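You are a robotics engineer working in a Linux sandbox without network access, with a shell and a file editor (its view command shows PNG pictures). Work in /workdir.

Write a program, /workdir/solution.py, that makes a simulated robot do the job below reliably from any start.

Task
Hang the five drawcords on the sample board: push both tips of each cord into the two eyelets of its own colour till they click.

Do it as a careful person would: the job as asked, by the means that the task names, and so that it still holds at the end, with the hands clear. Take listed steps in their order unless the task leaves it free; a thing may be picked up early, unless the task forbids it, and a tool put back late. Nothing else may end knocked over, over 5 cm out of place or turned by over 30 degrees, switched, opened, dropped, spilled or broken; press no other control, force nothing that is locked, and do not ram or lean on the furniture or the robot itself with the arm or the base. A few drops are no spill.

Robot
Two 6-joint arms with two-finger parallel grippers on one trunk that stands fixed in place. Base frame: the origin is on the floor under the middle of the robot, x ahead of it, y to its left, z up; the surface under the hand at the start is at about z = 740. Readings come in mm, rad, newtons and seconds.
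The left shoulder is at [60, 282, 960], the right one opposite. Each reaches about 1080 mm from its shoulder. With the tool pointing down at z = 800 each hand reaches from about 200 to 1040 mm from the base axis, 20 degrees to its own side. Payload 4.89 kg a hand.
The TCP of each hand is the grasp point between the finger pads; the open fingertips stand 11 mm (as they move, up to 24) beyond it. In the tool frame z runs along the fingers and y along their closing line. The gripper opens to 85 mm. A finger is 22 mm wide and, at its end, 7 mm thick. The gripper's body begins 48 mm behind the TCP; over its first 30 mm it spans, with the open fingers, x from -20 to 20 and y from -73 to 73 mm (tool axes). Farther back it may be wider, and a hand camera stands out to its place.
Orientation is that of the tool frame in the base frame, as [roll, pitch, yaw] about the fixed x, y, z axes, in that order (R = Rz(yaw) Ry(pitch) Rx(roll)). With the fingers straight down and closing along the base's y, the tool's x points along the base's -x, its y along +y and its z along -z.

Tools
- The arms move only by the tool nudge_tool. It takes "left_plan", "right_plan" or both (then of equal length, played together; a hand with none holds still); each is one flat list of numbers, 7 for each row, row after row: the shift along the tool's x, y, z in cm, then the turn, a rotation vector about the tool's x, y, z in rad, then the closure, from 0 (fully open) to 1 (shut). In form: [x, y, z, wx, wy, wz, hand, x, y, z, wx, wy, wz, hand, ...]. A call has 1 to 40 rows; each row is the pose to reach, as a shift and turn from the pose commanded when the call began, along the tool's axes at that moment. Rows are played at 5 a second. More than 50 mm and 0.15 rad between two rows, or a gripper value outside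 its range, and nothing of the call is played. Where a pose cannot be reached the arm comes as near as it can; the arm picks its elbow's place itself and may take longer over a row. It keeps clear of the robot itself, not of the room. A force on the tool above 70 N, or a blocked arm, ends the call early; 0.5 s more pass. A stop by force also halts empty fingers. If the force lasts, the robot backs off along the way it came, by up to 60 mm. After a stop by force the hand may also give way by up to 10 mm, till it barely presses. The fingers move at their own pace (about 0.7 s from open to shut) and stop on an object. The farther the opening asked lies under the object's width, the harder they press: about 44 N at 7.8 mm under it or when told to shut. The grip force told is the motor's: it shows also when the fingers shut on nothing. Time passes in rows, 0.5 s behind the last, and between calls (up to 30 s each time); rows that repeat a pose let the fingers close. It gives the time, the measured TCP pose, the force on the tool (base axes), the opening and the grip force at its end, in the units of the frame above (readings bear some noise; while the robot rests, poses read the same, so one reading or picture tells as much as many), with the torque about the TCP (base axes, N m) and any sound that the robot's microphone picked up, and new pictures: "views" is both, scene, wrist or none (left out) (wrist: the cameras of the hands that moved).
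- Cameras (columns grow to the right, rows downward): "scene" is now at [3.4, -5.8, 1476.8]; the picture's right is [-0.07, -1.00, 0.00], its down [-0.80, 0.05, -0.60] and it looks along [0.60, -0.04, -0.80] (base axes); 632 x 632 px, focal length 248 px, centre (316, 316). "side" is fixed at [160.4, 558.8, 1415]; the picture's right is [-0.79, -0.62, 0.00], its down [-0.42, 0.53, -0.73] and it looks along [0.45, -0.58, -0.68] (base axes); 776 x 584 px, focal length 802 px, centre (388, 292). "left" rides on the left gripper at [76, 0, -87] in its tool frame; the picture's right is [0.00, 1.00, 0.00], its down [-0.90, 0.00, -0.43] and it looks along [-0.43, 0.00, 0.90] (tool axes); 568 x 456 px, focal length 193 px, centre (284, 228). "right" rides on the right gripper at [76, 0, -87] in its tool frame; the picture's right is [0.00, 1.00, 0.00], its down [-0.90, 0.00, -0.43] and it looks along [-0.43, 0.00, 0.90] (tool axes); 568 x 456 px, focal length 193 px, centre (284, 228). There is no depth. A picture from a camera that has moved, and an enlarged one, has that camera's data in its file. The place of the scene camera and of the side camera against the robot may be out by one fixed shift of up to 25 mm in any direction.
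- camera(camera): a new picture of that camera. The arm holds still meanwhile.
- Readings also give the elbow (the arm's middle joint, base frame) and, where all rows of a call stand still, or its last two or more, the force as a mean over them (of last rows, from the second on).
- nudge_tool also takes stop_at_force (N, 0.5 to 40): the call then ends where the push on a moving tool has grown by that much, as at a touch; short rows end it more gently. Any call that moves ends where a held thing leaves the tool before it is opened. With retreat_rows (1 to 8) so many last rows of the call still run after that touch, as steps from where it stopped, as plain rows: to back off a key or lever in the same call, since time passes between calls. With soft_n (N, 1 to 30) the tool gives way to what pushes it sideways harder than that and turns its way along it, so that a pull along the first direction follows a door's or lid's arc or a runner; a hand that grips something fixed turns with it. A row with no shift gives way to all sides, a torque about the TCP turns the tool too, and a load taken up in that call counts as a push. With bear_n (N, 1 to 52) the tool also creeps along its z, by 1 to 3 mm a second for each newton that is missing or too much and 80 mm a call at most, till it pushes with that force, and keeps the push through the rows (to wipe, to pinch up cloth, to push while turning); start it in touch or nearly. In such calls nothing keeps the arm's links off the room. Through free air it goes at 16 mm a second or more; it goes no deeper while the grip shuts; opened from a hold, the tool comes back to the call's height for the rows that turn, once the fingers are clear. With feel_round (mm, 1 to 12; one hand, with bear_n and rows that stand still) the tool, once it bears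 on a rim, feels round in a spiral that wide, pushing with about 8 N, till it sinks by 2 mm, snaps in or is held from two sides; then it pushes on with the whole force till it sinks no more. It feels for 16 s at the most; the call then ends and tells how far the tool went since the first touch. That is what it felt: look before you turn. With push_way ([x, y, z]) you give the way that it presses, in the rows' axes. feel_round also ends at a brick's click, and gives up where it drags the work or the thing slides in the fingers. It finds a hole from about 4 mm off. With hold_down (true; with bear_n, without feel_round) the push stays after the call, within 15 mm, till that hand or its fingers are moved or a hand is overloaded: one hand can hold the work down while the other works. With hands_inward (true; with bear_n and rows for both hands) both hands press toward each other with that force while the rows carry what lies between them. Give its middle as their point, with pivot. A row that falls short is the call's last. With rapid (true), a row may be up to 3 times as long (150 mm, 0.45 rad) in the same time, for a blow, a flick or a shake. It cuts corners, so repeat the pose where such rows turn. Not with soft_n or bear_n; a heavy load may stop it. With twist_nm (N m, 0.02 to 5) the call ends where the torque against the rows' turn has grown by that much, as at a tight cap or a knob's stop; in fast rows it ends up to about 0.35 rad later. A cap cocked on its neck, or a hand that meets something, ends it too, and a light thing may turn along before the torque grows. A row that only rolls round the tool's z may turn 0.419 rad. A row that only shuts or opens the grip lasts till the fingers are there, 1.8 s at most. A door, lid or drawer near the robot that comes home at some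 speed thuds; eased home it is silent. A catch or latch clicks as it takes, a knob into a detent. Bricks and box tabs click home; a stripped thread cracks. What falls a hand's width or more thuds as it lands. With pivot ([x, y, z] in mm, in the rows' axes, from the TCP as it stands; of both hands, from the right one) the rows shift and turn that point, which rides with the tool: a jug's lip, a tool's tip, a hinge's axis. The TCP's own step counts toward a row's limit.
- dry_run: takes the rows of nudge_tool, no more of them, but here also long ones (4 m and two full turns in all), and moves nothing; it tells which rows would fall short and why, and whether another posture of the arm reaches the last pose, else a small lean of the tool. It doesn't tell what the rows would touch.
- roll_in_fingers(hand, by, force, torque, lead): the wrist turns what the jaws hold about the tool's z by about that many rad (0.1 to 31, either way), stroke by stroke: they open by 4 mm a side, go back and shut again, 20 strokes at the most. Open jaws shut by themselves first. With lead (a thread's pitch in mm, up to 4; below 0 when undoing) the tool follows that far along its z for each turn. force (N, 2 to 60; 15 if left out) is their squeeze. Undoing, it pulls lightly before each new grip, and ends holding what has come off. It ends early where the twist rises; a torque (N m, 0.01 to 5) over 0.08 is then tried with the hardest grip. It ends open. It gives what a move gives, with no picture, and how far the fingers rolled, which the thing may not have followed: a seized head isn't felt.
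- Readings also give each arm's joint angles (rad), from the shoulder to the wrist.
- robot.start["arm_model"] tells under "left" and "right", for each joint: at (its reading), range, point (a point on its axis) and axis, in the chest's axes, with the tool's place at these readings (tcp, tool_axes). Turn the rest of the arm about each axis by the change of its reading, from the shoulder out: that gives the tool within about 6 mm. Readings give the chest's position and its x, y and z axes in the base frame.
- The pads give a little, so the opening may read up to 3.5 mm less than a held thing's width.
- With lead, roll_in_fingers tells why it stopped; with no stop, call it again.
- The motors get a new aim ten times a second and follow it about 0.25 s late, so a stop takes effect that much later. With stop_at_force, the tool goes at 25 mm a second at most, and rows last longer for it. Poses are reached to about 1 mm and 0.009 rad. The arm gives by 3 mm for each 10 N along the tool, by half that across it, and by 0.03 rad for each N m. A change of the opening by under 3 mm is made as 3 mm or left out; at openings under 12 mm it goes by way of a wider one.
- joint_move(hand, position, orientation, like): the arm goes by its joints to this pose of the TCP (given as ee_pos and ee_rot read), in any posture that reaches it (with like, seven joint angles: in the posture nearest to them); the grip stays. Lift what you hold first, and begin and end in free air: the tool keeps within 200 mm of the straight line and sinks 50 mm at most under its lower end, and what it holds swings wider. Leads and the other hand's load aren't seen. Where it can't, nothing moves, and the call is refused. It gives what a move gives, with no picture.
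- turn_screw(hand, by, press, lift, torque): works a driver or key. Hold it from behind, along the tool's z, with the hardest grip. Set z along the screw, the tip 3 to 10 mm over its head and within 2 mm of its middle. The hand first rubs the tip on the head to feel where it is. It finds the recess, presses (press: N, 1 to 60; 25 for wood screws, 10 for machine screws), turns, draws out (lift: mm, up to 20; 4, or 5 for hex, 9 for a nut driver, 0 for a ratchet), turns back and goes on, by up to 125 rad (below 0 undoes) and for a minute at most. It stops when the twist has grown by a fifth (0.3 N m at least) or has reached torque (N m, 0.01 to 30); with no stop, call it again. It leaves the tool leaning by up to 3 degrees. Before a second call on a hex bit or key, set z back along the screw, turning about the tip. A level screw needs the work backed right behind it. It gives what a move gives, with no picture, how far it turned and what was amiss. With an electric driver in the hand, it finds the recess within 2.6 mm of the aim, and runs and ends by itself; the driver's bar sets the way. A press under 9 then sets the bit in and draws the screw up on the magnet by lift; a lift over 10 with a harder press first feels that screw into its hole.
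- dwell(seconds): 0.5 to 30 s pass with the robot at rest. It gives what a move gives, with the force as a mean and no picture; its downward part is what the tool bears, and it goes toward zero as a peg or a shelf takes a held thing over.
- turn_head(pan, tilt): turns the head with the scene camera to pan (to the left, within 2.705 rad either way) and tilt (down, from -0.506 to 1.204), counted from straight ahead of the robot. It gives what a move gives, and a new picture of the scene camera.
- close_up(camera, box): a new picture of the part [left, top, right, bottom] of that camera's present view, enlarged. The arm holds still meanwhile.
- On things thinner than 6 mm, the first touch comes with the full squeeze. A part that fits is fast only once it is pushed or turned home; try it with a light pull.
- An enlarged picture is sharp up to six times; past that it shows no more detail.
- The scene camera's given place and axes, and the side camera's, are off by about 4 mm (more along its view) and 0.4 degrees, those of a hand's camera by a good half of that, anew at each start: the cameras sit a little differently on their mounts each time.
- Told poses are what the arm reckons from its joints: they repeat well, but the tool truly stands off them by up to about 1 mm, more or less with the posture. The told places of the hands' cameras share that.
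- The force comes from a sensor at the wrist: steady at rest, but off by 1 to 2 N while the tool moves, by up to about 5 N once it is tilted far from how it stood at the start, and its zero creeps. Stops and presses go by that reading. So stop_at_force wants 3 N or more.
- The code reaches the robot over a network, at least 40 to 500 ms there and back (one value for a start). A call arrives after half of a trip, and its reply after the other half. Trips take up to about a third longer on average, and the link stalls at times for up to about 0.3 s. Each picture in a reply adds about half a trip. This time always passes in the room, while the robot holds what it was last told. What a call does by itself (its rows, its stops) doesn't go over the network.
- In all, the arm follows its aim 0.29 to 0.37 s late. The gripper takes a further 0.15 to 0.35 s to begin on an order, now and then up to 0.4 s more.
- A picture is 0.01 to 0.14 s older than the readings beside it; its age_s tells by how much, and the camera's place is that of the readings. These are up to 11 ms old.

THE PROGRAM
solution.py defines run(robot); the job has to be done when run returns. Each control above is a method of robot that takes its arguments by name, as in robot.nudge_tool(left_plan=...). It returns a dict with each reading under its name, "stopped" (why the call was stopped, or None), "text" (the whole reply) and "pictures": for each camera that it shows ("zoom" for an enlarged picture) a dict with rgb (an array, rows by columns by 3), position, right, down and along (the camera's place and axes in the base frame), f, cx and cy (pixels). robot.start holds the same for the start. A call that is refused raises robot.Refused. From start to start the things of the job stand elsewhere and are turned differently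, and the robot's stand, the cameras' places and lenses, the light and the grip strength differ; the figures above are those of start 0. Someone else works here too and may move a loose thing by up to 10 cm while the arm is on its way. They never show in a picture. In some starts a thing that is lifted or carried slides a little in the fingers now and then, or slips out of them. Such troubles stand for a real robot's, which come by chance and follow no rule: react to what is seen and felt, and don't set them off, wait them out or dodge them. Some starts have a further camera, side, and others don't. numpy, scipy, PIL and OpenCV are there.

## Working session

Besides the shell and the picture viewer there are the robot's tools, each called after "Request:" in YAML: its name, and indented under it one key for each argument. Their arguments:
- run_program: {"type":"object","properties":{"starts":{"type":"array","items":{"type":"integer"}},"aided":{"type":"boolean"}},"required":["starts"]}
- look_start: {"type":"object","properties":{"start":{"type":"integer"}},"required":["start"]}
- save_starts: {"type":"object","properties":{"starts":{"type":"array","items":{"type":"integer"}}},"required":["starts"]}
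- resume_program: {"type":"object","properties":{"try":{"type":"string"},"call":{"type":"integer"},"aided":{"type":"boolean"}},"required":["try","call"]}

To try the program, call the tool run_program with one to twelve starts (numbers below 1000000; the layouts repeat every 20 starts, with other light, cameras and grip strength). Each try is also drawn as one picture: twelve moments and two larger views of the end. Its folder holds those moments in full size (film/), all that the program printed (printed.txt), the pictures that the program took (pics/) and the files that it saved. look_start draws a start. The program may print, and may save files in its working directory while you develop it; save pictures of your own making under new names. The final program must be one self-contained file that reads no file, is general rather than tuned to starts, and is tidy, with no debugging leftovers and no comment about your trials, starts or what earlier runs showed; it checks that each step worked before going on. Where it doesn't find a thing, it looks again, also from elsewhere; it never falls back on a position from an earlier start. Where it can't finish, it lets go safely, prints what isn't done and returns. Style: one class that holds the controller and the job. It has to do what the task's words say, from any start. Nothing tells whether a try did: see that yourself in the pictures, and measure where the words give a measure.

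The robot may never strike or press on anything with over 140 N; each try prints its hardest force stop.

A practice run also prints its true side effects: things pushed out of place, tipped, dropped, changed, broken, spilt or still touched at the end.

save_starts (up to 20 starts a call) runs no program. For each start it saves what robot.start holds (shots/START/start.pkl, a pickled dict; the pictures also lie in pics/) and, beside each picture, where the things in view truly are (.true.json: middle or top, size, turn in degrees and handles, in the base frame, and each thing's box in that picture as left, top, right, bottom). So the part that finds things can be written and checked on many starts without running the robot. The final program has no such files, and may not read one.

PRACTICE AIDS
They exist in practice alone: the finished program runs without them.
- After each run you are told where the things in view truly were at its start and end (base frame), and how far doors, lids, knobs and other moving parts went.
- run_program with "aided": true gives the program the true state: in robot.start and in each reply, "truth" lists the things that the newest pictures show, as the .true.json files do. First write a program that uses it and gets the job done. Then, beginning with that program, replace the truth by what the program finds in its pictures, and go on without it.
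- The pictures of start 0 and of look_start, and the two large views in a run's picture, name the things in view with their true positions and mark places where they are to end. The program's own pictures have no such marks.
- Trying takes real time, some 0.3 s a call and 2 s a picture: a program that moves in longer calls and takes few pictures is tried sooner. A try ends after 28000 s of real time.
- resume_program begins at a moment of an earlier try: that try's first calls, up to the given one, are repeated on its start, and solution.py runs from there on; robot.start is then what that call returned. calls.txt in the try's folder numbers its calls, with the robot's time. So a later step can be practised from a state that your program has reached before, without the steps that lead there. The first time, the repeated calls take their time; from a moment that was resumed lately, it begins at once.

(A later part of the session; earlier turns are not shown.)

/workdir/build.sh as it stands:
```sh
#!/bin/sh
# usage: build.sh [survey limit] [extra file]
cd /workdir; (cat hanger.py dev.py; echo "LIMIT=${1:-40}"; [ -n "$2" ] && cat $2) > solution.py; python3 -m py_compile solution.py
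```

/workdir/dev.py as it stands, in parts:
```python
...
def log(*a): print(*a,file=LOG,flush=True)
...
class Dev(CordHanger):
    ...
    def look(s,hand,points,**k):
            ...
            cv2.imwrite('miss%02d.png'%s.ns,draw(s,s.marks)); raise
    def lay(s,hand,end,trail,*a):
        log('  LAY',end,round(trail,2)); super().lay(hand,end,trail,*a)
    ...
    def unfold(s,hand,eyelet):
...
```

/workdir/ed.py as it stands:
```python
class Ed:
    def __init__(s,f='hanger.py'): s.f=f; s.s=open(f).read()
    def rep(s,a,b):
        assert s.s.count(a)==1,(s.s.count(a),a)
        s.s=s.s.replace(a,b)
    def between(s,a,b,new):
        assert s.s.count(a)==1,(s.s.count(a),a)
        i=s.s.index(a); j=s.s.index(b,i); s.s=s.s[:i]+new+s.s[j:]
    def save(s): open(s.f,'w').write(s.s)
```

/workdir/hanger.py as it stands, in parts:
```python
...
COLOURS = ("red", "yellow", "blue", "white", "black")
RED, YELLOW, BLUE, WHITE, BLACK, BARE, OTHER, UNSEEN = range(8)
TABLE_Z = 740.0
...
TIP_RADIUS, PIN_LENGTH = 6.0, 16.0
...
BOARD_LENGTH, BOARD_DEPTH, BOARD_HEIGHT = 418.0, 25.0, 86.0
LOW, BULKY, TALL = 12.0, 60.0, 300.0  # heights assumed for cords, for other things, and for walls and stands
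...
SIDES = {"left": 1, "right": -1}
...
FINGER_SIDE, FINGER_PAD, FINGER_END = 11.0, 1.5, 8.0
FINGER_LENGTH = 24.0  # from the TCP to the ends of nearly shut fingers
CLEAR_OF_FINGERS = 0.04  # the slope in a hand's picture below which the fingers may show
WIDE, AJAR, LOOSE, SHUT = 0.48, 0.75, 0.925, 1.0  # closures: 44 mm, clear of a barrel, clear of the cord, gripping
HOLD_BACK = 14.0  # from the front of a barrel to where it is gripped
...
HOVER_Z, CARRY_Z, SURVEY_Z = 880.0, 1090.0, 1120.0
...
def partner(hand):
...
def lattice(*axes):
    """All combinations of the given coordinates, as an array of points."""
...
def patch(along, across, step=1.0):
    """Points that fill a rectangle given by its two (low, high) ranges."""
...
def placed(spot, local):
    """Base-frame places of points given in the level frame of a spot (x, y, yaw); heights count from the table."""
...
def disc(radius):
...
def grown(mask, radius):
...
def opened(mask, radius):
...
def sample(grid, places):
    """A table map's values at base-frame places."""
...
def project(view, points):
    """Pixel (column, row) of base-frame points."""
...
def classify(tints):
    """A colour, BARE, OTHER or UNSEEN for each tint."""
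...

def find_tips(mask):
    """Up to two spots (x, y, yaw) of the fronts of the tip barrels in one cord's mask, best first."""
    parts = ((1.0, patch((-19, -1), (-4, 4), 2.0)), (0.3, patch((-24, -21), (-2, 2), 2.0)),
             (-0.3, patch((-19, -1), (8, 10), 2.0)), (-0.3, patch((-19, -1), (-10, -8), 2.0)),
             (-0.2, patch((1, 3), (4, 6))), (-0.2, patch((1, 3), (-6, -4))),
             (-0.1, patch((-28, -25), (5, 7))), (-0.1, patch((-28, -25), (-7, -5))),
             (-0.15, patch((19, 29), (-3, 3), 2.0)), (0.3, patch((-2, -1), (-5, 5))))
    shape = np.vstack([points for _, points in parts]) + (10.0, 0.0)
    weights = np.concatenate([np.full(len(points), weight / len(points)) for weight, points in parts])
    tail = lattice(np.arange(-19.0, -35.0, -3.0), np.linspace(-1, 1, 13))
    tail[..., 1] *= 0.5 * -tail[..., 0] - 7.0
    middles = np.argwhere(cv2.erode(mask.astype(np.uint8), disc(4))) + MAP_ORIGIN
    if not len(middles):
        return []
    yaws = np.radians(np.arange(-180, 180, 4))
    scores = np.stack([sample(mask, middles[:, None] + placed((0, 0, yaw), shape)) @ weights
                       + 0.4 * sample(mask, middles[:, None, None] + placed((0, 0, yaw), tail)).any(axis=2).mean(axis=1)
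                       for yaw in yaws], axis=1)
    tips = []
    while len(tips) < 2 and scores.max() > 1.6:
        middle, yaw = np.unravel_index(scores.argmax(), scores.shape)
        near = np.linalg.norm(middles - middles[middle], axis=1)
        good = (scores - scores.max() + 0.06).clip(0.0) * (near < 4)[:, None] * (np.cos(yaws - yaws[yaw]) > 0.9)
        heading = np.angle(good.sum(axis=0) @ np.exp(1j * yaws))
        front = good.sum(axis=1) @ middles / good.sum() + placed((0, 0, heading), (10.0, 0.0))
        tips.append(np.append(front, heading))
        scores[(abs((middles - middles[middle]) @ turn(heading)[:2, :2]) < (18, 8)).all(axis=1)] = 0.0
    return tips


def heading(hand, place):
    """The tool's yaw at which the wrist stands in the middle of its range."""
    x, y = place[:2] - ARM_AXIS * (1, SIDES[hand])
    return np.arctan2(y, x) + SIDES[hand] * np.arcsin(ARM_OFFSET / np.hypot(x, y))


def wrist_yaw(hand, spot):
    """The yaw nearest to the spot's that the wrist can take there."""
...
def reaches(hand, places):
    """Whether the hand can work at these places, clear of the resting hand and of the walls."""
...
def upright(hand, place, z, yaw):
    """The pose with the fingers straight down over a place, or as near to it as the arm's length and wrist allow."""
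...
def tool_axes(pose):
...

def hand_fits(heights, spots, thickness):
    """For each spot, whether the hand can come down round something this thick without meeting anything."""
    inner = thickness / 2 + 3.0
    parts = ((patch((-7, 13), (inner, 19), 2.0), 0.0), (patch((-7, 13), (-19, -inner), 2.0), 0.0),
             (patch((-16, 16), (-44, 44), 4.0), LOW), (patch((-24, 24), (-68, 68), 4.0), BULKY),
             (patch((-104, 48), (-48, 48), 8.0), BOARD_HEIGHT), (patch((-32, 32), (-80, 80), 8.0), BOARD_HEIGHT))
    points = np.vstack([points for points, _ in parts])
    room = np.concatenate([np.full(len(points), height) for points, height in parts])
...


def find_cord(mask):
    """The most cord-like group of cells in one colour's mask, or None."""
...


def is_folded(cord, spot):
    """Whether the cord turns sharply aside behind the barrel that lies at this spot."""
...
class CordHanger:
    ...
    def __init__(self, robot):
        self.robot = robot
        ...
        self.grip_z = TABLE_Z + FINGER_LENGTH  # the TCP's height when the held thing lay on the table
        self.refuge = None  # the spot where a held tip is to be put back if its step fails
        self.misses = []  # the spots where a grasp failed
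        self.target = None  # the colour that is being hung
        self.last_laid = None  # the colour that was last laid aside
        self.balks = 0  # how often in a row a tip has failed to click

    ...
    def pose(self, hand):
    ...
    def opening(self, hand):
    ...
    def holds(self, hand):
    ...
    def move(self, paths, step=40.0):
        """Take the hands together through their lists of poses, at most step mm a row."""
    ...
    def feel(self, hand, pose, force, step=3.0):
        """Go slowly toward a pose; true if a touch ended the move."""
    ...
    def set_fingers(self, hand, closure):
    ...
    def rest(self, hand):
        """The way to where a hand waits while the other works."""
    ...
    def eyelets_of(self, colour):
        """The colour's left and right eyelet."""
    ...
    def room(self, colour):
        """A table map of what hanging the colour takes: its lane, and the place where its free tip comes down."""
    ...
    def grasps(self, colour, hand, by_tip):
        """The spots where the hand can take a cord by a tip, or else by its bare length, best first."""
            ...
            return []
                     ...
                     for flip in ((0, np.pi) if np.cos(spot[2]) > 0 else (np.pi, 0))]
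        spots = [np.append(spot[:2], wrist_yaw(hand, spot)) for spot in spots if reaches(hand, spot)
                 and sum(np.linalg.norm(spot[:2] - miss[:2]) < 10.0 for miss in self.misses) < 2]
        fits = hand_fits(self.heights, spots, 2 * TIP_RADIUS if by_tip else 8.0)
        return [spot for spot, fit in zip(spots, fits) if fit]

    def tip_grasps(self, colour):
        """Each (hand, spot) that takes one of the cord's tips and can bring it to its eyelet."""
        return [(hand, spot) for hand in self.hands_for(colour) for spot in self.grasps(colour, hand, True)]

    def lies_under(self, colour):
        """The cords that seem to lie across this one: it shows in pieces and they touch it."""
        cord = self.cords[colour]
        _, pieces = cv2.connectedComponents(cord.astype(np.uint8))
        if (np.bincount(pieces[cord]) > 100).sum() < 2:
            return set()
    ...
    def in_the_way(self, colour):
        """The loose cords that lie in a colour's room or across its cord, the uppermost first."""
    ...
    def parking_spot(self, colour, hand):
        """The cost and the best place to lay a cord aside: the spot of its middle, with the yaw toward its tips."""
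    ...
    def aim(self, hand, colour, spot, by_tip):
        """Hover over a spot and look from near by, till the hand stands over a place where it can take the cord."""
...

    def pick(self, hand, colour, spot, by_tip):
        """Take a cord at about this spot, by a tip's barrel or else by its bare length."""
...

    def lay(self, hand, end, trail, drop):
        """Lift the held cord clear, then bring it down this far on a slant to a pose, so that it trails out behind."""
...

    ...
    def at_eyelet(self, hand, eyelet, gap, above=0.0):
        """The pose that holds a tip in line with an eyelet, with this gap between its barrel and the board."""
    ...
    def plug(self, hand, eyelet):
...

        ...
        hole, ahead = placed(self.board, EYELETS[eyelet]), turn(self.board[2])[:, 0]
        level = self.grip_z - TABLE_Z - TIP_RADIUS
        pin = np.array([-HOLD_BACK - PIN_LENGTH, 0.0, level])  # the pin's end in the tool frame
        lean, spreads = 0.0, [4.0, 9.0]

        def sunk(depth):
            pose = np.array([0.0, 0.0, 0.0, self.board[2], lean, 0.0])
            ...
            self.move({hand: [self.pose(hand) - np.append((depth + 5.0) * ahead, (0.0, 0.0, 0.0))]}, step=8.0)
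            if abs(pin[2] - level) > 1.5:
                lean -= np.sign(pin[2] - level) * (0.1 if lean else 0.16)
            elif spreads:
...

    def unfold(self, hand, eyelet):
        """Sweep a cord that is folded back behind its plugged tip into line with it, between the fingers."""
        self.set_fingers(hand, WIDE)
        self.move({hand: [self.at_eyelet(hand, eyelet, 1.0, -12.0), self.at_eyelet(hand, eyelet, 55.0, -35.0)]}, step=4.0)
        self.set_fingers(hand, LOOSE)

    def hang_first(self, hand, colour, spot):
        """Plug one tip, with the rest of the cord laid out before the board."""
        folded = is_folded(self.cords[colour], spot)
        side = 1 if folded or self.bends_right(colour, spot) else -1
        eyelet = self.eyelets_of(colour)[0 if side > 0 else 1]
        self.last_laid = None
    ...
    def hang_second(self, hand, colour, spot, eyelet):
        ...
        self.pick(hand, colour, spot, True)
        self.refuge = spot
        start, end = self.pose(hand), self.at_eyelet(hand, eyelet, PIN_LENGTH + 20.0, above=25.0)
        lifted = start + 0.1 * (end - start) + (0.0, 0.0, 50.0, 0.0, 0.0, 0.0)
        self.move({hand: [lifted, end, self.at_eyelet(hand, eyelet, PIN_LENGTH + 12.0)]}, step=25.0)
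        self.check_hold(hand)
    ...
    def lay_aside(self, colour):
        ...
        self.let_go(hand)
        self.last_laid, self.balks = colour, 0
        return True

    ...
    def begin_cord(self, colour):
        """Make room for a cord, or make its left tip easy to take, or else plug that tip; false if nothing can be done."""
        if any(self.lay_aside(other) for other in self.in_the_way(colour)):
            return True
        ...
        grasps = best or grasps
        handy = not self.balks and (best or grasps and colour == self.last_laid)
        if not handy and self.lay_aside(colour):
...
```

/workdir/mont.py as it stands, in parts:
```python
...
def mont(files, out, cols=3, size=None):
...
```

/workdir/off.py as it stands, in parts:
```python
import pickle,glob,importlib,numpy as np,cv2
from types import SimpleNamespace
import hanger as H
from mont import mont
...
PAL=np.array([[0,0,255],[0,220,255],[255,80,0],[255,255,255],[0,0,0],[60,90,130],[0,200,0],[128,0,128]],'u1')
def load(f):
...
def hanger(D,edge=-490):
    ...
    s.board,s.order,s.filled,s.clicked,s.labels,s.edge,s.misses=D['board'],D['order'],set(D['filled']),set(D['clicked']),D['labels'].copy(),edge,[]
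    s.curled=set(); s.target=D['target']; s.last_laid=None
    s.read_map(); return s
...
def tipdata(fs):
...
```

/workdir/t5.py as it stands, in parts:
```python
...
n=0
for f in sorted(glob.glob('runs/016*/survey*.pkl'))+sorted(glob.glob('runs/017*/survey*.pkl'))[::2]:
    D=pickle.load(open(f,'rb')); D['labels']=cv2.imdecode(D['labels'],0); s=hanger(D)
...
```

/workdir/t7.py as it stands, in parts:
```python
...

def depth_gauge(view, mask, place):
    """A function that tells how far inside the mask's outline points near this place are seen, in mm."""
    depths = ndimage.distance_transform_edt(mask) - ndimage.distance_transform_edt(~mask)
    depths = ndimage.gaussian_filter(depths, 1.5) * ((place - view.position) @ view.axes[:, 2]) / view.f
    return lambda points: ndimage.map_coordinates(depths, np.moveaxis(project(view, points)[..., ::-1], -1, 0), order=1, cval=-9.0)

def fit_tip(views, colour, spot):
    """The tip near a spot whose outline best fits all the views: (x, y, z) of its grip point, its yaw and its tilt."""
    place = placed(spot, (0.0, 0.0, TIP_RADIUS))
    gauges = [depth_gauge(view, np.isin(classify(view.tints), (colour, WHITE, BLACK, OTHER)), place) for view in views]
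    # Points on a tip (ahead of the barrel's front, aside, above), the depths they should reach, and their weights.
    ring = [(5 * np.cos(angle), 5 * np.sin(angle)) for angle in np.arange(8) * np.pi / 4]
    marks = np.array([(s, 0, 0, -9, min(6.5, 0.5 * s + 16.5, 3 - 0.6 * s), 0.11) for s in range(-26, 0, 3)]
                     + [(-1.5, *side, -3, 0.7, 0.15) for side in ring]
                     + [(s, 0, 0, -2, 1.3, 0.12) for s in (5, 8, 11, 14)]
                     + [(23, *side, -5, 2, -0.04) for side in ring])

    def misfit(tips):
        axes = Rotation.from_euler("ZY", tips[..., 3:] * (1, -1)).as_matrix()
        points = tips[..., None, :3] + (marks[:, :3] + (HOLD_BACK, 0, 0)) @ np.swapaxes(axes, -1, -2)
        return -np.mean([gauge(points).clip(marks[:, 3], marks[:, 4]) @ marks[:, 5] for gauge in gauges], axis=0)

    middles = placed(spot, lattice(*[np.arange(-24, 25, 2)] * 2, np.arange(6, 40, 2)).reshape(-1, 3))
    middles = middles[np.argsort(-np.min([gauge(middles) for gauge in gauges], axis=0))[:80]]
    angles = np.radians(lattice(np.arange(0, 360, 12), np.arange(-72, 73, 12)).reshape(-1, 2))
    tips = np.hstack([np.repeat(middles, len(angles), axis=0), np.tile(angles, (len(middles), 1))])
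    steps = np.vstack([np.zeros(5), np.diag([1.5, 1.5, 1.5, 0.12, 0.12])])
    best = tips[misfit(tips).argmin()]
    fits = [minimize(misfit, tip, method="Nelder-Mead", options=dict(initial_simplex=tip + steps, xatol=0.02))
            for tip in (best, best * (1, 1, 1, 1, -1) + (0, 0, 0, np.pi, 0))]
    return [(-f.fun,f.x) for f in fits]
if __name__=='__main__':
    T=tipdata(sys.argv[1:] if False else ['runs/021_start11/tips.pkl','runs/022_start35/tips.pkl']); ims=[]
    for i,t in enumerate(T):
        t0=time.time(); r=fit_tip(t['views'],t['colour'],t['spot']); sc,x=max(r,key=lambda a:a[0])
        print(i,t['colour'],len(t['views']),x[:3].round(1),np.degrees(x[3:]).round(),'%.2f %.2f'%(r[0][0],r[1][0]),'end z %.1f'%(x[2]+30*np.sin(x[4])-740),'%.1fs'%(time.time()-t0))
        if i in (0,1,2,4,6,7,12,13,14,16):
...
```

```bash
cd /workdir && python3 - <<'P'
from ed import Ed
e=Ed('t7.py')
e.between('    steps = np.vstack','if __name__','''    random = np.random.default_rng(0)
    for keep, spread in ((1000, 1.5), (300, 1.0), (50, 0.7), (10, 0.4), (3, 0.2)):
        tips = np.repeat(tips[np.argsort(misfit(tips))[:keep]], 12000 // keep, axis=0)
        tips += spread * random.normal(size=tips.shape) * (1.0, 1.0, 1.0, 0.08, 0.08)
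    m=misfit(tips); return [(-m.min(),tips[m.argmin()])]*2
''')
e.save()
P
python3 t7.py
```

```text
0 2 3 [ 473.1 -242.2  747. ] [241.  21.] 8.51 8.51 end z 17.9 0.6s
1 2 3 [ 546.5 -103.2  754.8] [185.  24.] 8.45 8.45 end z 27.2 0.5s
2 3 2 [399.3 236.3 747.9] [23. -3.] 8.07 8.07 end z 6.1 0.4s
3 3 3 [408.5 111.6 746.7] [345.  -2.] 8.53 8.53 end z 5.5 0.5s
4 4 3 [394.9 -93.7 746.2] [22. -2.] 7.52 7.52 end z 5.3 0.5s
5 4 3 [ 406.  -213.5  746.3] [348.  -1.] 7.92 7.92 end z 5.7 0.5s
6 2 3 [ 549.6 -187.7  755.7] [262.  24.] 8.13 8.13 end z 27.7 0.5s
7 2 2 [ 673.5 -276.5  747.1] [323.  20.] 8.50 8.50 end z 17.3 0.4s
8 2 3 [ 478.  -213.3  747.1] [242.  20.] 8.52 8.52 end z 17.6 0.5s
9 2 3 [548.2 -72.5 755.3] [183.  23.] 8.41 8.41 end z 27.2 0.5s
10 2 3 [ 446.7 -245.   747. ] [237.  21.] 8.51 8.51 end z 18.0 0.6s
11 2 3 [ 531.8 -119.7  755.4] [172.  23.] 8.45 8.45 end z 27.1 0.5s
12 3 3 [297.1 -25.8 748.6] [344. -10.] 8.45 8.45 end z 3.4 0.5s
13 3 3 [339.3  99.7 748.3] [ 78. -14.] 8.41 8.41 end z 1.2 0.5s
14 4 3 [344.7 -50.8 747.5] [26. -2.] 7.25 7.25 end z 6.6 0.5s
15 4 3 [ 357.2 -182.8  747. ] [344.  -1.] 7.61 7.61 end z 6.4 0.5s
16 3 3 [306.5 -36.4 747.6] [165.  14.] 7.66 7.66 end z 15.0 0.5s
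17 3 3 [338.4 103.6 748.8] [ 83. -14.] 8.41 8.41 end z 1.5 0.5s
18 3 3 [301.6 -37.8 749.8] [343. -16.] 8.31 8.31 end z 1.8 0.5s
19 3 3 [336.4 111.6 748.4] [ 87. -14.] 8.43 8.43 end z 1.1 0.5s
20 3 3 [308.9 -46.3 750.1] [ -7. -16.] 8.21 8.21 end z 1.8 0.5s
21 3 3 [333.4  95.4 748.6] [ 87. -14.] 8.42 8.42 end z 1.2 0.5s
```

```bash
cd /workdir && python3 - <<'P'
from ed import Ed
e=Ed('t7.py')
e.rep("""+ [(23, *side, -5, 2, -0.04) for side in ring])""","""+ [(21, *side, -3.5, 0, -0.05) for side in ring])""")
e.rep("-3, 0.7, 0.15)","-3, 0.7, 0.25)")
e.rep('''m=misfit(tips); return [(-m.min(),tips[m.argmin()])]*2''','''m=misfit(tips); best=tips[m.argmin()]; tips=best[None]*(1,1,1,1,-1)+(0,0,0,np.pi,0)
    for keep, spread in ((1, 1.5), (300, 1.0), (50, 0.7), (10, 0.4), (3, 0.2)):
        tips = np.repeat(tips[np.argsort(misfit(tips))[:keep]], 12000 // keep, axis=0)
        tips += spread * random.normal(size=tips.shape) * (1.0, 1.0, 1.0, 0.08, 0.08)
    m2=misfit(tips); return [(-m.min(),best),(-m2.min(),tips[m2.argmin()])]''')
e.save()
P
python3 t7.py
```

```text
0 2 3 [ 473.1 -242.1  747. ] [241.  21.] 8.87 7.75 end z 17.9 0.8s
1 2 3 [ 546.  -103.2  755.4] [185.  24.] 8.85 8.41 end z 27.4 0.8s
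2 3 2 [399.2 236.2 747.9] [23. -3.] 8.39 7.28 end z 6.2 0.6s
3 3 3 [408.4 111.6 746.7] [345.  -2.] 8.88 7.73 end z 5.9 0.8s
4 4 3 [394.8 -93.8 746.5] [22. -2.] 7.76 6.45 end z 5.4 0.8s
5 4 3 [ 406.  -213.4  746.3] [348.  -1.] 8.23 6.92 end z 5.5 0.8s
6 2 3 [ 549.6 -187.8  755.9] [261.  23.] 8.49 8.29 end z 27.7 0.8s
7 2 2 [ 673.5 -276.5  747. ] [323.  20.] 8.86 7.85 end z 17.2 0.6s
8 2 3 [ 478.  -213.3  747.1] [242.  20.] 8.88 7.80 end z 17.4 0.8s
9 2 3 [547.8 -72.4 755.9] [183.  22.] 8.79 8.40 end z 27.3 0.9s
10 2 3 [ 446.6 -245.   747. ] [237.  22.] 8.87 7.78 end z 18.2 0.8s
11 2 3 [ 531.7 -119.8  755.5] [172.  22.] 8.81 8.40 end z 26.8 0.8s
12 3 3 [297.  -25.9 748.6] [344. -10.] 8.81 8.04 end z 3.5 0.9s
13 3 3 [339.2  99.6 748. ] [ 78. -13.] 8.77 7.60 end z 1.2 0.8s
14 4 3 [344.6 -50.9 747.4] [26. -1.] 7.41 6.10 end z 6.7 0.8s
15 4 3 [ 357.3 -182.8  746.8] [344.  -0.] 7.84 6.69 end z 6.8 0.8s
16 3 3 [302.9 -35.6 749.3] [344. -14.] 8.38 8.04 end z 2.2 0.8s
17 3 3 [338.4 103.6 748.8] [ 83. -14.] 8.78 7.60 end z 1.6 0.8s
18 3 3 [301.5 -37.8 749.9] [343. -16.] 8.66 8.07 end z 1.7 0.9s
19 3 3 [336.4 111.5 748.3] [ 87. -14.] 8.79 7.63 end z 1.2 0.8s
20 3 3 [308.9 -46.3 750.1] [353. -16.] 8.57 8.02 end z 1.8 0.8s
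21 3 3 [333.4  95.4 748.7] [ 86. -14.] 8.78 7.61 end z 1.4 0.9s
```

```bash
cd /workdir && cat > t8.py <<'P'
from off import *
import inspect,collections
src=inspect.getsource(H.find_tips).replace('len(tips) < 2 and scores.max() > 1.6','len(tips) < 3 and scores.max() > 0.8').replace('np.append(front, heading)','np.append(front,(heading,scores.max()))').replace('def find_tips','def ft')
exec(src,H.__dict__)
R=collections.defaultdict(list)
for f in sorted(glob.glob('runs/016*/survey*.pkl'))[::2]+sorted(glob.glob('runs/01[578]*/survey*.pkl')):
    D=pickle.load(open(f,'rb')); D['labels']=cv2.imdecode(D['labels'],0); s=hanger(D)
    for c,m in s.cords.items():
        coil=not f.startswith('runs/016') and c==(2 if f.split('start')[1][:2] in('11','31') else 3)
        if not coil and not f.startswith('runs/016'): continue
        half=len(s.filled&set(s.eyelets_of(c)))
        sc=[t[3] for t in H.ft(m)]+[0]*3
        R[coil,half].append(sc[:3])
for k,v in R.items():
    v=np.array(v); print(k,len(v)); print(np.percentile(v,[0,2,10,25,50,90,98,100],axis=0).T)
P
python3 t8.py
```

```text
(False, 0) 223
[[1.75 1.87 1.91 1.94 1.98 2.   2.   2.  ]
 [0.   1.62 1.85 1.9  1.94 1.99 2.   2.  ]
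 [0.   0.   0.   0.   0.   1.4  1.53 1.62]]
(False, 1) 32
[[1.84 1.84 1.87 1.93 1.97 2.   2.   2.  ]
 [0.   0.   0.   0.   0.   1.46 1.63 1.87]
 [0.   0.   0.   0.   0.   0.   0.   0.  ]]
(True, 0) 218
[[0.   0.   0.   1.76 1.82 1.98 1.99 2.  ]
 [0.   0.   0.   1.55 1.72 1.86 1.97 1.98]
 [0.   0.   0.   0.   0.   1.63 1.7  1.73]]
(True, 1) 31
[[0.   0.69 1.62 1.69 1.81 1.98 1.99 1.99]
 [0.   0.   0.   0.   0.   1.51 1.64 1.66]
 [0.   0.   0.   0.   0.   0.   0.   0.  ]]
```

```bash
cd /workdir && python3 - <<'P'
from off import *
ims=[]
for n in (22,23):
    D=load('runs/018_start31/survey%02d.pkl'%n); s=hanger(D); s.target=2
    print(n,s.in_the_way(2),s.lies_under(2),[(c,int((m&s.room(2)).sum())) for c,m in s.cords.items()],[s.parking_spot(3,h) for h in H.SIDES],[len(s.grasps(3,h,False)) for h in H.SIDES])
    im=PAL[s.labels].copy(); im[s.heights>H.LOW]=(im[s.heights>H.LOW]*0.5+(0,100,0)).astype('u1'); r=s.room(2); im[r&~H.opened(cv2.erode(r.astype('u1'),H.disc(2))>0,0)]=(255,0,255)
    ims.append(im[::-1,::-1][280:,130:-130].copy())
mont(ims,'view/b.png',2,(700,560))
P
```

```text
22 [3] {3} [(2, 0), (3, 0), (4, 0)] [(np.float64(0.154380664652568), array([386.68, 328.8 ,   4.71])), (np.float64(0.2229607250755287), array([ 443.45, -286.51,   -0.01]))] [0, 552]
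23 [3] {3} [(2, 0), (3, 0), (4, 0)] [(np.float64(0.154380664652568), array([386.68, 328.8 ,   4.71])), (np.float64(0.2175226586102719), array([ 443.45, -286.51,   -0.01]))] [0, 610]
```

View /workdir/view/b.png

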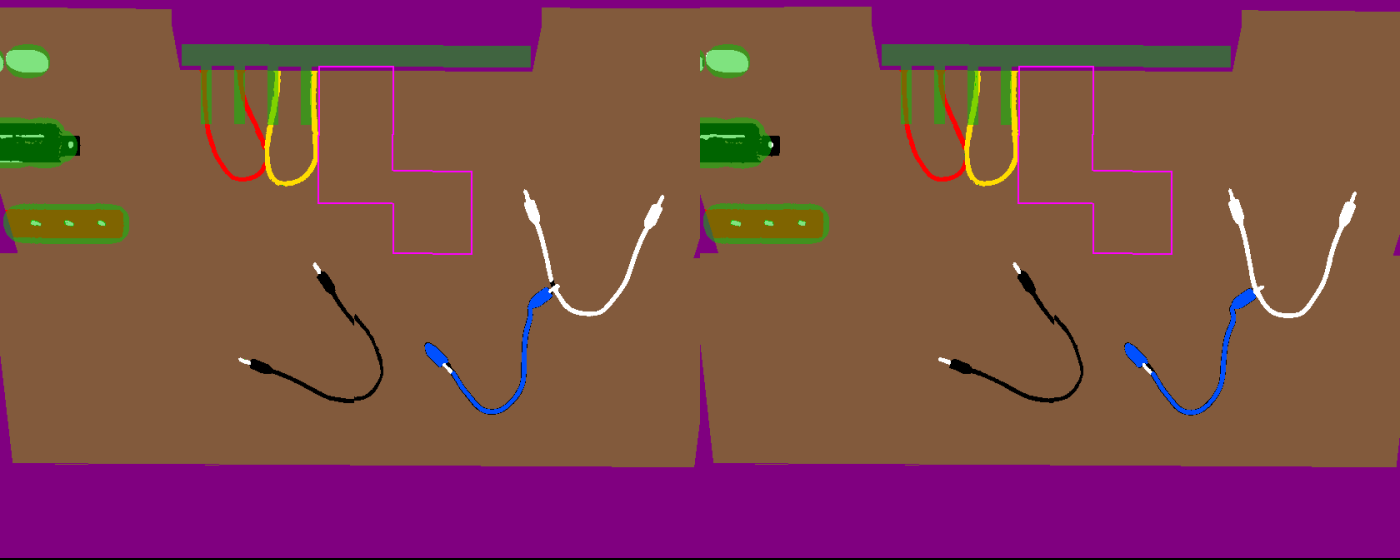

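```bash
cd /workdir && python3 - <<'P'
from ed import Ed
e=Ed()
e.rep('''from types import SimpleNamespace
''','''from functools import cache
from types import SimpleNamespace
''')
e.rep('''WIDE, AJAR, LOOSE, SHUT = 0.48, 0.75, 0.925, 1.0  # closures: 44 mm, clear of a barrel, clear of the cord, gripping''',
'''WIDE, AJAR, SHUT = 0.48, 0.75, 1.0  # closures: as wide as the next eyelet allows, clear of a barrel, gripping''')
e.rep('scores.max() > 1.6:','scores.max() > 1.55:')
e.rep('''def heading(hand, place):''','''def depth_gauge(view, mask, place):
    """A function that tells how far inside a picture's mask the points near a place are seen, in mm."""
    depths = ndimage.distance_transform_edt(mask) - ndimage.distance_transform_edt(~mask)
    depths = ndimage.gaussian_filter(depths, 1.5) * ((place - view.position) @ view.axes[:, 2]) / view.f
    return lambda points: ndimage.map_coordinates(depths.T, np.moveaxis(project(view, points), -1, 0), order=1, cval=-9)


def fit_tip(views, colour, spot):
    """The tip near a spot whose outline fits all the views: its grip point's x, y, z, its yaw and its tilt, or None."""
    place = placed(spot, (0.0, 0.0, TIP_RADIUS))
    gauges = [depth_gauge(view, np.isin(classify(view.tints), (colour, WHITE, BLACK, OTHER)), place) for view in views]
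    ring = [(5 * np.cos(angle), 5 * np.sin(angle)) for angle in np.arange(8) * np.pi / 4]
    # Points on the barrel's axis, on its rim, on the pin and beyond it; each with the depths that count, and a weight.
    marks = np.array([(x, 0, 0, -9, min(6.5, 16.5 + 0.5 * x, 3 - 0.6 * x), 0.11) for x in range(-26, 0, 3)]
                     + [(-1.5, *side, -3, 0.7, 0.25) for side in ring]
                     + [(x, 0, 0, -2, 1.3, 0.12) for x in (5, 8, 11, 14)]
                     + [(21, *side, -3.5, 0, -0.05) for side in ring])

    def merit(tips):
        axes = Rotation.from_euler("YZ", tips[:, :2:-1] * (1, -1)).as_matrix()
        points = tips[:, None, :3] + (marks[:, :3] + (HOLD_BACK, 0, 0)) @ axes
        return np.mean([gauge(points).clip(marks[:, 3], marks[:, 4]) @ marks[:, 5] for gauge in gauges], axis=0)

    middles = placed(spot, lattice(*[np.arange(-24, 25, 2)] * 2, np.arange(6, 40, 2)).reshape(-1, 3))
    middles = middles[np.argsort(-np.min([gauge(middles) for gauge in gauges], axis=0))[:80]]
    angles = np.radians(lattice(np.arange(0, 360, 12), np.arange(-72, 73, 12)).reshape(-1, 2))
    tips = np.hstack([np.repeat(middles, len(angles), axis=0), np.tile(angles, (len(middles), 1))])
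    random = np.random.default_rng(0)
    for keep, spread in ((1000, 1.5), (300, 1.0), (50, 0.7), (10, 0.4), (3, 0.2)):
        tips = np.repeat(tips[np.argsort(-merit(tips))[:keep]], 12000 // keep, axis=0)
        tips += spread * random.normal(size=tips.shape) * (1.0, 1.0, 1.0, 0.08, 0.08)
    merits = merit(tips)
    return tips[merits.argmax()] if merits.max() > 6.8 else None


def heading(hand, place):''')
e.between('def hand_fits(heights','def find_cord','''@cache
def hand_hull(thickness):
    """Points on the underside of a hand that stands on the table, with its fingers round something this thick."""
    inner = thickness / 2 + 3.0
    parts = ((patch((-7, 13), (inner, 19), 2.0), 0.0), (patch((-7, 13), (-19, -inner), 2.0), 0.0),
             (patch((-16, 16), (-44, 44), 4.0), 30.0), (patch((-24, 24), (-68, 68), 4.0), 72.0),
             (patch((-104, 48), (-48, 48), 8.0), 96.0), (patch((-32, 32), (-80, 80), 8.0), 96.0))
    return np.vstack([np.column_stack([points, np.full(len(points), height)]) for points, height in parts])


def hand_fits(heights, spot, thickness, pitch=0.0):
    """Whether the hand can come down at a spot round something this thick without meeting anything."""
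    hull = Rotation.from_euler("ZY", (spot[2], pitch)).apply(hand_hull(thickness).copy())
    return (sample(heights, spot[:2] + hull[:, :2]) > hull[:, 2].clip(0.0)).sum() <= 3


''')
e.rep('''        self.refuge = None  # the spot''','''        self.tilt = 0.0  # how far the held tip points upward when the fingers point straight down
        self.refuge = None  # the spot''')
e.rep('''        self.last_laid = None  # the colour that was last laid aside''','''        self.laid = set()  # the colours that were laid aside since a first tip was last taken''')
e.between('''        spots = [np.append(spot[:2], wrist_yaw(hand, spot)) for spot in spots if reaches''','''    def tip_grasps''','''        spots = [np.append(spot[:2], wrist_yaw(hand, spot)) for spot in spots
                 if reaches(hand, spot) and self.misses_at(spot) < 2]
        return [spot for spot in spots if hand_fits(
            self.heights_beside(colour) if by_tip and is_folded(cord, spot) else self.heights,
            spot, 2 * TIP_RADIUS if by_tip else 8.0)]

    def misses_at(self, spot):
        return sum(np.linalg.norm(spot[:2] - miss[:2]) < 10.0 for miss in self.misses)

    def heights_beside(self, colour):
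        """How high things stand, but for this cord."""
        return np.where(grown(self.cords[colour], 8) & (self.heights == LOW), 0.0, self.heights)

''')
e.between('''    def pick(self''','''    def lay(self''','''    def sight(self, hand, colour, spot):
        """Look at a tip from above and from the sides; gives the spot to take it, its height there and its tilt."""
        walls = np.where(self.heights > BOARD_HEIGHT, self.heights, 0.0)
        views = []
        for aside in (-160.0, 0.0, 160.0):
            stand = np.append(placed(spot, (0.0, aside)), spot[2])
            stand[1] = SIDES[hand] * np.clip(SIDES[hand] * stand[1], -190.0, 360.0)
            if not aside or hand_fits(walls, stand, 0.0):
                levels = (HOVER_Z,) if views else (HOVER_Z + 100.0, HOVER_Z)
                self.move({partner(hand): self.rest(partner(hand)),
                           hand: [upright(hand, stand, z, spot[2]) for z in levels]})
                views.append(self.look(hand, placed(spot, lattice([-55, 55], [-55, 55], [0, 40]))))
        tip = fit_tip(views, colour, spot) if len(views) > 1 else None
        if tip is None or not -1.2 < tip[4] < 0.72:
            raise RuntimeError(f"the {COLOURS[colour]} cord's tip can't be taken as it lies")
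        spot = np.append(tip[:2], wrist_yaw(hand, tip[[0, 1, 3]]))
        self.move({hand: [upright(hand, spot, HOVER_Z, spot[2])]})
        return spot, tip[2] - TABLE_Z, tip[4]

    def pick(self, hand, colour, spot, by_tip):
        """Take a cord at about this spot, by a tip's barrel or else by its bare length.

        A tip that may not lie flat is first measured in space, and the hand leans to take it squarely.
        """
        self.closure[hand] = AJAR
        doubtful = by_tip and (self.balks or self.misses_at(spot) or is_folded(self.cords[colour], spot))
        self.misses.append(spot)
        spot, height, tilt = (self.sight(hand, colour, spot) if doubtful
                              else (self.aim(hand, colour, spot, by_tip), TIP_RADIUS, 0.0))
        pitch = np.clip(np.clip(tilt, -0.08, 0.08) - tilt, -0.55, 0.7)
        if doubtful and not hand_fits(self.heights_beside(colour), spot, 2 * TIP_RADIUS, pitch):
            raise RuntimeError(f"the hand has no room at the {COLOURS[colour]} cord's tip")
        grip = np.array([*placed(spot, (0.0, 0.0, height)), spot[2], pitch, 0.0])
        fingers = np.append(tool_axes(grip)[:, 2], (0.0, 0.0, 0.0))
        touch = FINGER_LENGTH - (height - FINGER_SIDE * abs(np.sin(pitch))) / np.cos(pitch)

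        def standoff():
            return (grip - self.pose(hand)) @ fingers

        self.move({hand: [grip - (touch + lift) * fingers for lift in (70.0, 20.0)]})
        if (not self.feel(hand, grip - (touch - 6.0) * fingers, 4.0)
                or standoff() > max(touch + 2.5, FINGER_LENGTH - 3.5)):
            raise RuntimeError("the fingers did not come down on the table")
        level = standoff() + 1.0
        self.grip_z, self.tilt = TABLE_Z + TIP_RADIUS + level, tilt + pitch
        self.move({hand: [grip - level * fingers]})
        self.set_fingers(hand, SHUT)
        if not (10.0 < self.opening(hand) < 13.5 if by_tip else 1.5 < self.opening(hand) < 6.0):
            self.set_fingers(hand, AJAR)
            raise RuntimeError(f"the fingers missed the {COLOURS[colour]} cord")
        self.misses.pop()

''')
e.between('''        level = self.grip_z - TABLE_Z - TIP_RADIUS
        pin = ''','''        def sunk(depth)''','''        grip = np.array([0.0, 0.0, self.grip_z - TABLE_Z - TIP_RADIUS])
        pin = grip - (HOLD_BACK + PIN_LENGTH) * np.array([np.cos(self.tilt), 0.0, np.sin(self.tilt)])  # in tool axes
        lean, spreads, expected = self.tilt, [4.0, 9.0], pin[2]

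''')
e.rep('''            if abs(pin[2] - level) > 1.5:
                lean -= np.sign(pin[2] - level) * (0.1 if lean else 0.16)''','''            if abs(pin[2] - expected) > 1.5:
                lean -= 0.13 * np.sign(pin[2] - expected)''')
e.between('''    def unfold(self''','''    def hang_first''','''    def unfold(self, hand, eyelet):
        """Sweep a cord that is folded back behind its plugged tip into line with it, and draw it lightly taut."""
        self.set_fingers(hand, WIDE)
        self.move({hand: [self.at_eyelet(hand, eyelet, *place) for place in ((1.0, -12.0), (55.0, -39.0), (85.0, -39.0))]},
                  step=4.0)
        self.set_fingers(hand, SHUT)
        if self.holds(hand):
            self.move({hand: [self.at_eyelet(hand, eyelet, 85.0, -11.0)]}, step=8.0)
            self.feel(hand, self.at_eyelet(hand, eyelet, 112.0, -11.0), 3.0, step=0.7)

''')
e.rep('''        self.last_laid = None
        self.pick''','''        self.laid.clear()
        self.pick''')
e.rep('''        self.refuge = spot
        start, end = self.pose(hand), self.at_eyelet(hand, eyelet, PIN_LENGTH + 20.0, above=25.0)
''','''        start, end = self.pose(hand), self.at_eyelet(hand, eyelet, PIN_LENGTH + 20.0, above=25.0)
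        self.refuge = start[[0, 1, 3]]
''')
e.rep('''        self.last_laid, self.balks = colour, 0
''','''        self.laid.add(colour)
        self.balks = 0
''')
e.rep('''for other in self.in_the_way(colour)):''','''for other in self.in_the_way(colour) if other not in self.laid):''')
e.rep('''handy = not self.balks and (best or grasps and colour == self.last_laid)''','''handy = self.balks < 2 and (best or grasps and colour in self.laid)''')
e.save()
e=Ed('dev.py')
e.rep('''    def lay(s,hand''','''    def sight(s,hand,colour,spot):
        k=len(s.views)
        try: r=super().sight(hand,colour,spot)
        finally: pickle.dump([dict(colour=colour,spot=spot,views=s.views[k:])],open('tip%02d.pkl'%s.ns,'wb'))
        log('  SIGHT yaw %d h %.1f tilt %d'%(np.degrees(r[0][2]),r[1],np.degrees(r[2]))); return r
    def lay(s,hand''')
e.save()
e=Ed('off.py'); e.rep("s.curled=set(); s.target=D['target']; s.last_laid=None","s.target=D['target']; s.laid=set(); s.balks=0"); e.save()
P
python3 - <<'P'
from off import *
T=tipdata(['runs/021_start11/tips.pkl','runs/022_start35/tips.pkl'])
for i in (0,1,4,13,16):
    t=T[i]; x=H.fit_tip(t['views'],t['colour'],t['spot']); print(x[:3],np.degrees(x[3:]))
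import time
D=load('runs/018_start31/survey22.pkl'); s=hanger(D); t=time.time(); print(len(s.grasps(3,'right',False)),s.grasps(2,'right',True),time.time()-t)
P
./build.sh 26
```

```text
[ 473.1  -242.07  746.97] [240.87  21.39]
[ 546.03 -103.23  755.37] [184.92  23.65]
[394.76 -93.78 746.49] [22.34 -1.98]
[339.22  99.59 748.01] [ 77.77 -13.18]
[302.89 -35.59 749.27] [344.07 -13.64]
552 [array([ 459.  , -226.53,   -0.78]), array([ 391.53, -105.62,    0.82])] 0.1440112590789795
```

Request:
run_program:
  starts: [11,15,31,35]
  aided: true

```text
start 11: the program ran to its end; ended at 917 s after 522 calls; force stops 0; side effects: none; picture: runs/023_start11/film.png
truly, at the start (base frame, mm): red drawcord middle [622.0, 106.0, 743.0]; red cord tip middle [712.0, 94.0, 746.0], turned -121.0 degrees; red cord tip middle [691.0, 58.0, 746.0], turned -121.0 degrees; yellow drawcord middle [563.0, 161.0, 743.0]; yellow cord tip middle [650.0, 180.0, 746.0], turned -91.0 degrees; yellow cord tip middle [649.0, 138.0, 746.0], turned -91.0 degrees; blue drawcord middle [884.0, -64.0, 755.0]; blue cord tip middle [854.0, -70.0, 752.0], turned -69.0 degrees; white drawcord middle [630.0, -37.0, 743.0]; white cord tip middle [713.0, -69.0, 746.0], turned -125.0 degrees; white cord tip middle [689.0, -104.0, 746.0], turned -125.0 degrees; black drawcord middle [510.0, -155.0, 743.0]; black cord tip middle [599.0, -148.0, 746.0], turned -98.0 degrees; black cord tip middle [593.0, -189.0, 746.0], turned -98.0 degrees; large lock spring middle [550.0, 290.0, 763.0], turned -90.0 degrees; spring rack middle [550.0, 347.0, 750.0], turned -90.0 degrees
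truly, at the end (base frame, mm): red drawcord middle [651.0, 140.0, 779.0]; red cord tip middle [734.0, 172.0, 792.0], turned -90.0 degrees; red cord tip middle [734.0, 132.0, 792.0], turned -90.0 degrees; yellow drawcord middle [649.0, 73.0, 778.0]; yellow cord tip middle [733.0, 92.0, 792.0], turned -90.0 degrees; yellow cord tip middle [734.0, 52.0, 792.0], turned -90.0 degrees; blue drawcord middle [466.0, -134.0, 757.0]; blue cord tip middle [423.0, -98.0, 747.0], turned 8.0 degrees; blue cord tip middle [483.0, -202.0, 746.0], turned -40.0 degrees; white drawcord middle [329.0, 149.0, 743.0]; white cord tip middle [412.0, 215.0, 746.0], turned -71.0 degrees; white cord tip middle [408.0, 78.0, 746.0], turned -112.0 degrees; black drawcord middle [324.0, -160.0, 743.0]; black cord tip middle [405.0, -92.0, 746.0], turned -67.0 degrees; black cord tip middle [407.0, -222.0, 746.0], turned -107.0 degrees; large lock spring middle [550.0, 290.0, 763.0], turned -90.0 degrees
Setback: the tip did not click into its eyelet
Setback: the blue cord's tip can't be taken as it lies
Setback: the blue cord's tip can't be taken as it lies
Setback: the fingers did not come down on the table
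Setback: the fingers did not come down on the table
limit
surveys 27 clock 917.3

start 15: the program ran to its end; ended at 847 s after 487 calls; force stops 0; side effects: none; picture: runs/023_start15/film.png
truly, at the start (base frame, mm): red drawcord middle [489.0, 52.0, 743.0]; red cord tip middle [571.0, 87.0, 746.0], turned -81.0 degrees; red cord tip middle [577.0, 45.0, 746.0], turned -81.0 degrees; yellow drawcord middle [497.0, 161.0, 743.0]; yellow cord tip middle [568.0, 214.0, 746.0], turned -67.0 degrees; yellow cord tip middle [585.0, 176.0, 746.0], turned -67.0 degrees; blue drawcord middle [501.0, -94.0, 743.0]; blue cord tip middle [588.0, -73.0, 746.0], turned -90.0 degrees; blue cord tip middle [588.0, -115.0, 746.0], turned -90.0 degrees; white drawcord middle [929.0, -96.0, 761.0]; white cord tip middle [962.0, -68.0, 746.0], turned 34.0 degrees; white cord tip middle [969.0, -43.0, 747.0], turned 33.0 degrees; black drawcord middle [540.0, -207.0, 743.0]; black cord tip middle [628.0, -218.0, 746.0], turned -111.0 degrees; black cord tip middle [613.0, -257.0, 746.0], turned -111.0 degrees; large lock spring middle [500.0, 290.0, 763.0], turned -90.0 degrees
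truly, at the end (base frame, mm): red drawcord middle [599.0, 153.0, 780.0]; red cord tip middle [684.0, 173.0, 792.0], turned -90.0 degrees; red cord tip middle [684.0, 132.0, 792.0], turned -90.0 degrees; yellow drawcord middle [599.0, 73.0, 780.0]; yellow cord tip middle [684.0, 93.0, 792.0], turned -90.0 degrees; yellow cord tip middle [684.0, 52.0, 792.0], turned -90.0 degrees; blue drawcord middle [599.0, -6.0, 778.0]; blue cord tip middle [684.0, 12.0, 792.0], turned -90.0 degrees; blue cord tip middle [684.0, -27.0, 792.0], turned -90.0 degrees; white drawcord middle [611.0, -125.0, 773.0]; white cord tip middle [684.0, -67.0, 792.0], turned -88.0 degrees; white cord tip middle [680.0, -193.0, 750.0], turned -57.0 degrees; black drawcord middle [276.0, -132.0, 743.0]; black cord tip middle [350.0, -58.0, 746.0], turned -64.0 degrees; black cord tip middle [365.0, -185.0, 746.0], turned -101.0 degrees; large lock spring middle [500.0, 290.0, 763.0], turned -90.0 degrees
limit
surveys 27 clock 847.2

start 31: the program ran to its end; ended at 1249 s after 539 calls; force stops 0; side effects: none; picture: runs/023_start31/film.png
truly, at the start (base frame, mm): red drawcord middle [622.0, 106.0, 743.0]; red cord tip middle [712.0, 94.0, 746.0], turned -121.0 degrees; red cord tip middle [691.0, 58.0, 746.0], turned -121.0 degrees; yellow drawcord middle [563.0, 161.0, 743.0]; yellow cord tip middle [650.0, 180.0, 746.0], turned -91.0 degrees; yellow cord tip middle [649.0, 138.0, 746.0], turned -91.0 degrees; blue drawcord middle [884.0, -64.0, 755.0]; blue cord tip middle [838.0, -25.0, 746.0], turned -42.0 degrees; blue cord tip middle [854.0, -70.0, 752.0], turned -69.0 degrees; white drawcord middle [630.0, -37.0, 743.0]; white cord tip middle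 [713.0, -69.0, 746.0], turned -125.0 degrees; white cord tip middle [689.0, -104.0, 746.0], turned -125.0 degrees; black drawcord middle [510.0, -155.0, 743.0]; black cord tip middle [599.0, -148.0, 746.0], turned -98.0 degrees; black cord tip middle [593.0, -189.0, 746.0], turned -98.0 degrees; spring rack middle [550.0, 347.0, 750.0], turned -90.0 degrees
truly, at the end (base frame, mm): red drawcord middle [651.0, 139.0, 779.0]; red cord tip middle [734.0, 172.0, 792.0], turned -90.0 degrees; red cord tip middle [734.0, 132.0, 792.0], turned -90.0 degrees; yellow drawcord middle [649.0, 74.0, 780.0]; yellow cord tip middle [734.0, 92.0, 792.0], turned -90.0 degrees; yellow cord tip middle [734.0, 52.0, 792.0], turned -90.0 degrees; blue drawcord middle [377.0, -52.0, 766.0]; blue cord tip middle [450.0, -51.0, 750.0], turned 99.0 degrees; blue cord tip middle [323.0, -67.0, 746.0], turned 114.0 degrees; white drawcord middle [492.0, -284.0, 743.0]; white cord tip middle [569.0, -214.0, 746.0], turned -68.0 degrees; white cord tip middle [579.0, -340.0, 746.0], turned -102.0 degrees; black drawcord middle [376.0, 139.0, 743.0]; black cord tip middle [475.0, 92.0, 746.0], turned -136.0 degrees; black cord tip middle [331.0, 37.0, 746.0], turned 176.0 degrees; spring rack middle [550.0, 347.0, 750.0], turned -90.0 degrees
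Setback: the tip did not click into its eyelet
Setback: the fingers did not come down on the table
Setback: the tip did not click into its eyelet
Setback: the tip did not click into its eyelet
Setback: the tip did not click into its eyelet
limit
surveys 27 clock 1248.5

start 35: the program ran to its end; ended at 556 s after 340 calls; force stops 0; side effects: none; picture: runs/023_start35/film.png
truly, at the start (base frame, mm): red drawcord middle [489.0, 52.0, 743.0]; red cord tip middle [571.0, 86.0, 746.0], turned -81.0 degrees; red cord tip middle [577.0, 45.0, 746.0], turned -81.0 degrees; yellow drawcord middle [497.0, 161.0, 743.0]; yellow cord tip middle [568.0, 214.0, 746.0], turned -67.0 degrees; yellow cord tip middle [585.0, 175.0, 746.0], turned -67.0 degrees; blue drawcord middle [501.0, -95.0, 743.0]; blue cord tip middle [588.0, -73.0, 746.0], turned -90.0 degrees; blue cord tip middle [588.0, -115.0, 746.0], turned -90.0 degrees; white drawcord middle [929.0, -96.0, 761.0]; white cord tip middle [962.0, -68.0, 746.0], turned 34.0 degrees; white cord tip middle [969.0, -43.0, 747.0], turned 33.0 degrees; black drawcord middle [540.0, -207.0, 743.0]; black cord tip middle [628.0, -218.0, 746.0], turned -111.0 degrees; black cord tip middle [613.0, -258.0, 746.0], turned -111.0 degrees; large lock spring middle [500.0, 290.0, 763.0], turned -90.0 degrees
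truly, at the end (base frame, mm): red drawcord middle [599.0, 152.0, 780.0]; red cord tip middle [684.0, 172.0, 792.0], turned -90.0 degrees; red cord tip middle [684.0, 132.0, 792.0], turned -89.0 degrees; yellow drawcord middle [599.0, 72.0, 778.0]; yellow cord tip middle [684.0, 92.0, 792.0], turned -90.0 degrees; yellow cord tip middle [684.0, 52.0, 792.0], turned -89.0 degrees; blue drawcord middle [599.0, -6.0, 777.0]; blue cord tip middle [684.0, 12.0, 792.0], turned -90.0 degrees; blue cord tip middle [684.0, -27.0, 792.0], turned -90.0 degrees; white drawcord middle [611.0, -60.0, 780.0]; white cord tip middle [684.0, -108.0, 792.0], turned -93.0 degrees; white cord tip middle [684.0, -68.0, 792.0], turned -88.0 degrees; black drawcord middle [599.0, -166.0, 780.0]; black cord tip middle [684.0, -148.0, 792.0], turned -90.0 degrees; black cord tip middle [684.0, -188.0, 792.0], turned -89.0 degrees; large lock spring middle [500.0, 290.0, 763.0], turned -90.0 degrees
All five cords are hung.
surveys 17 clock 555.5
```

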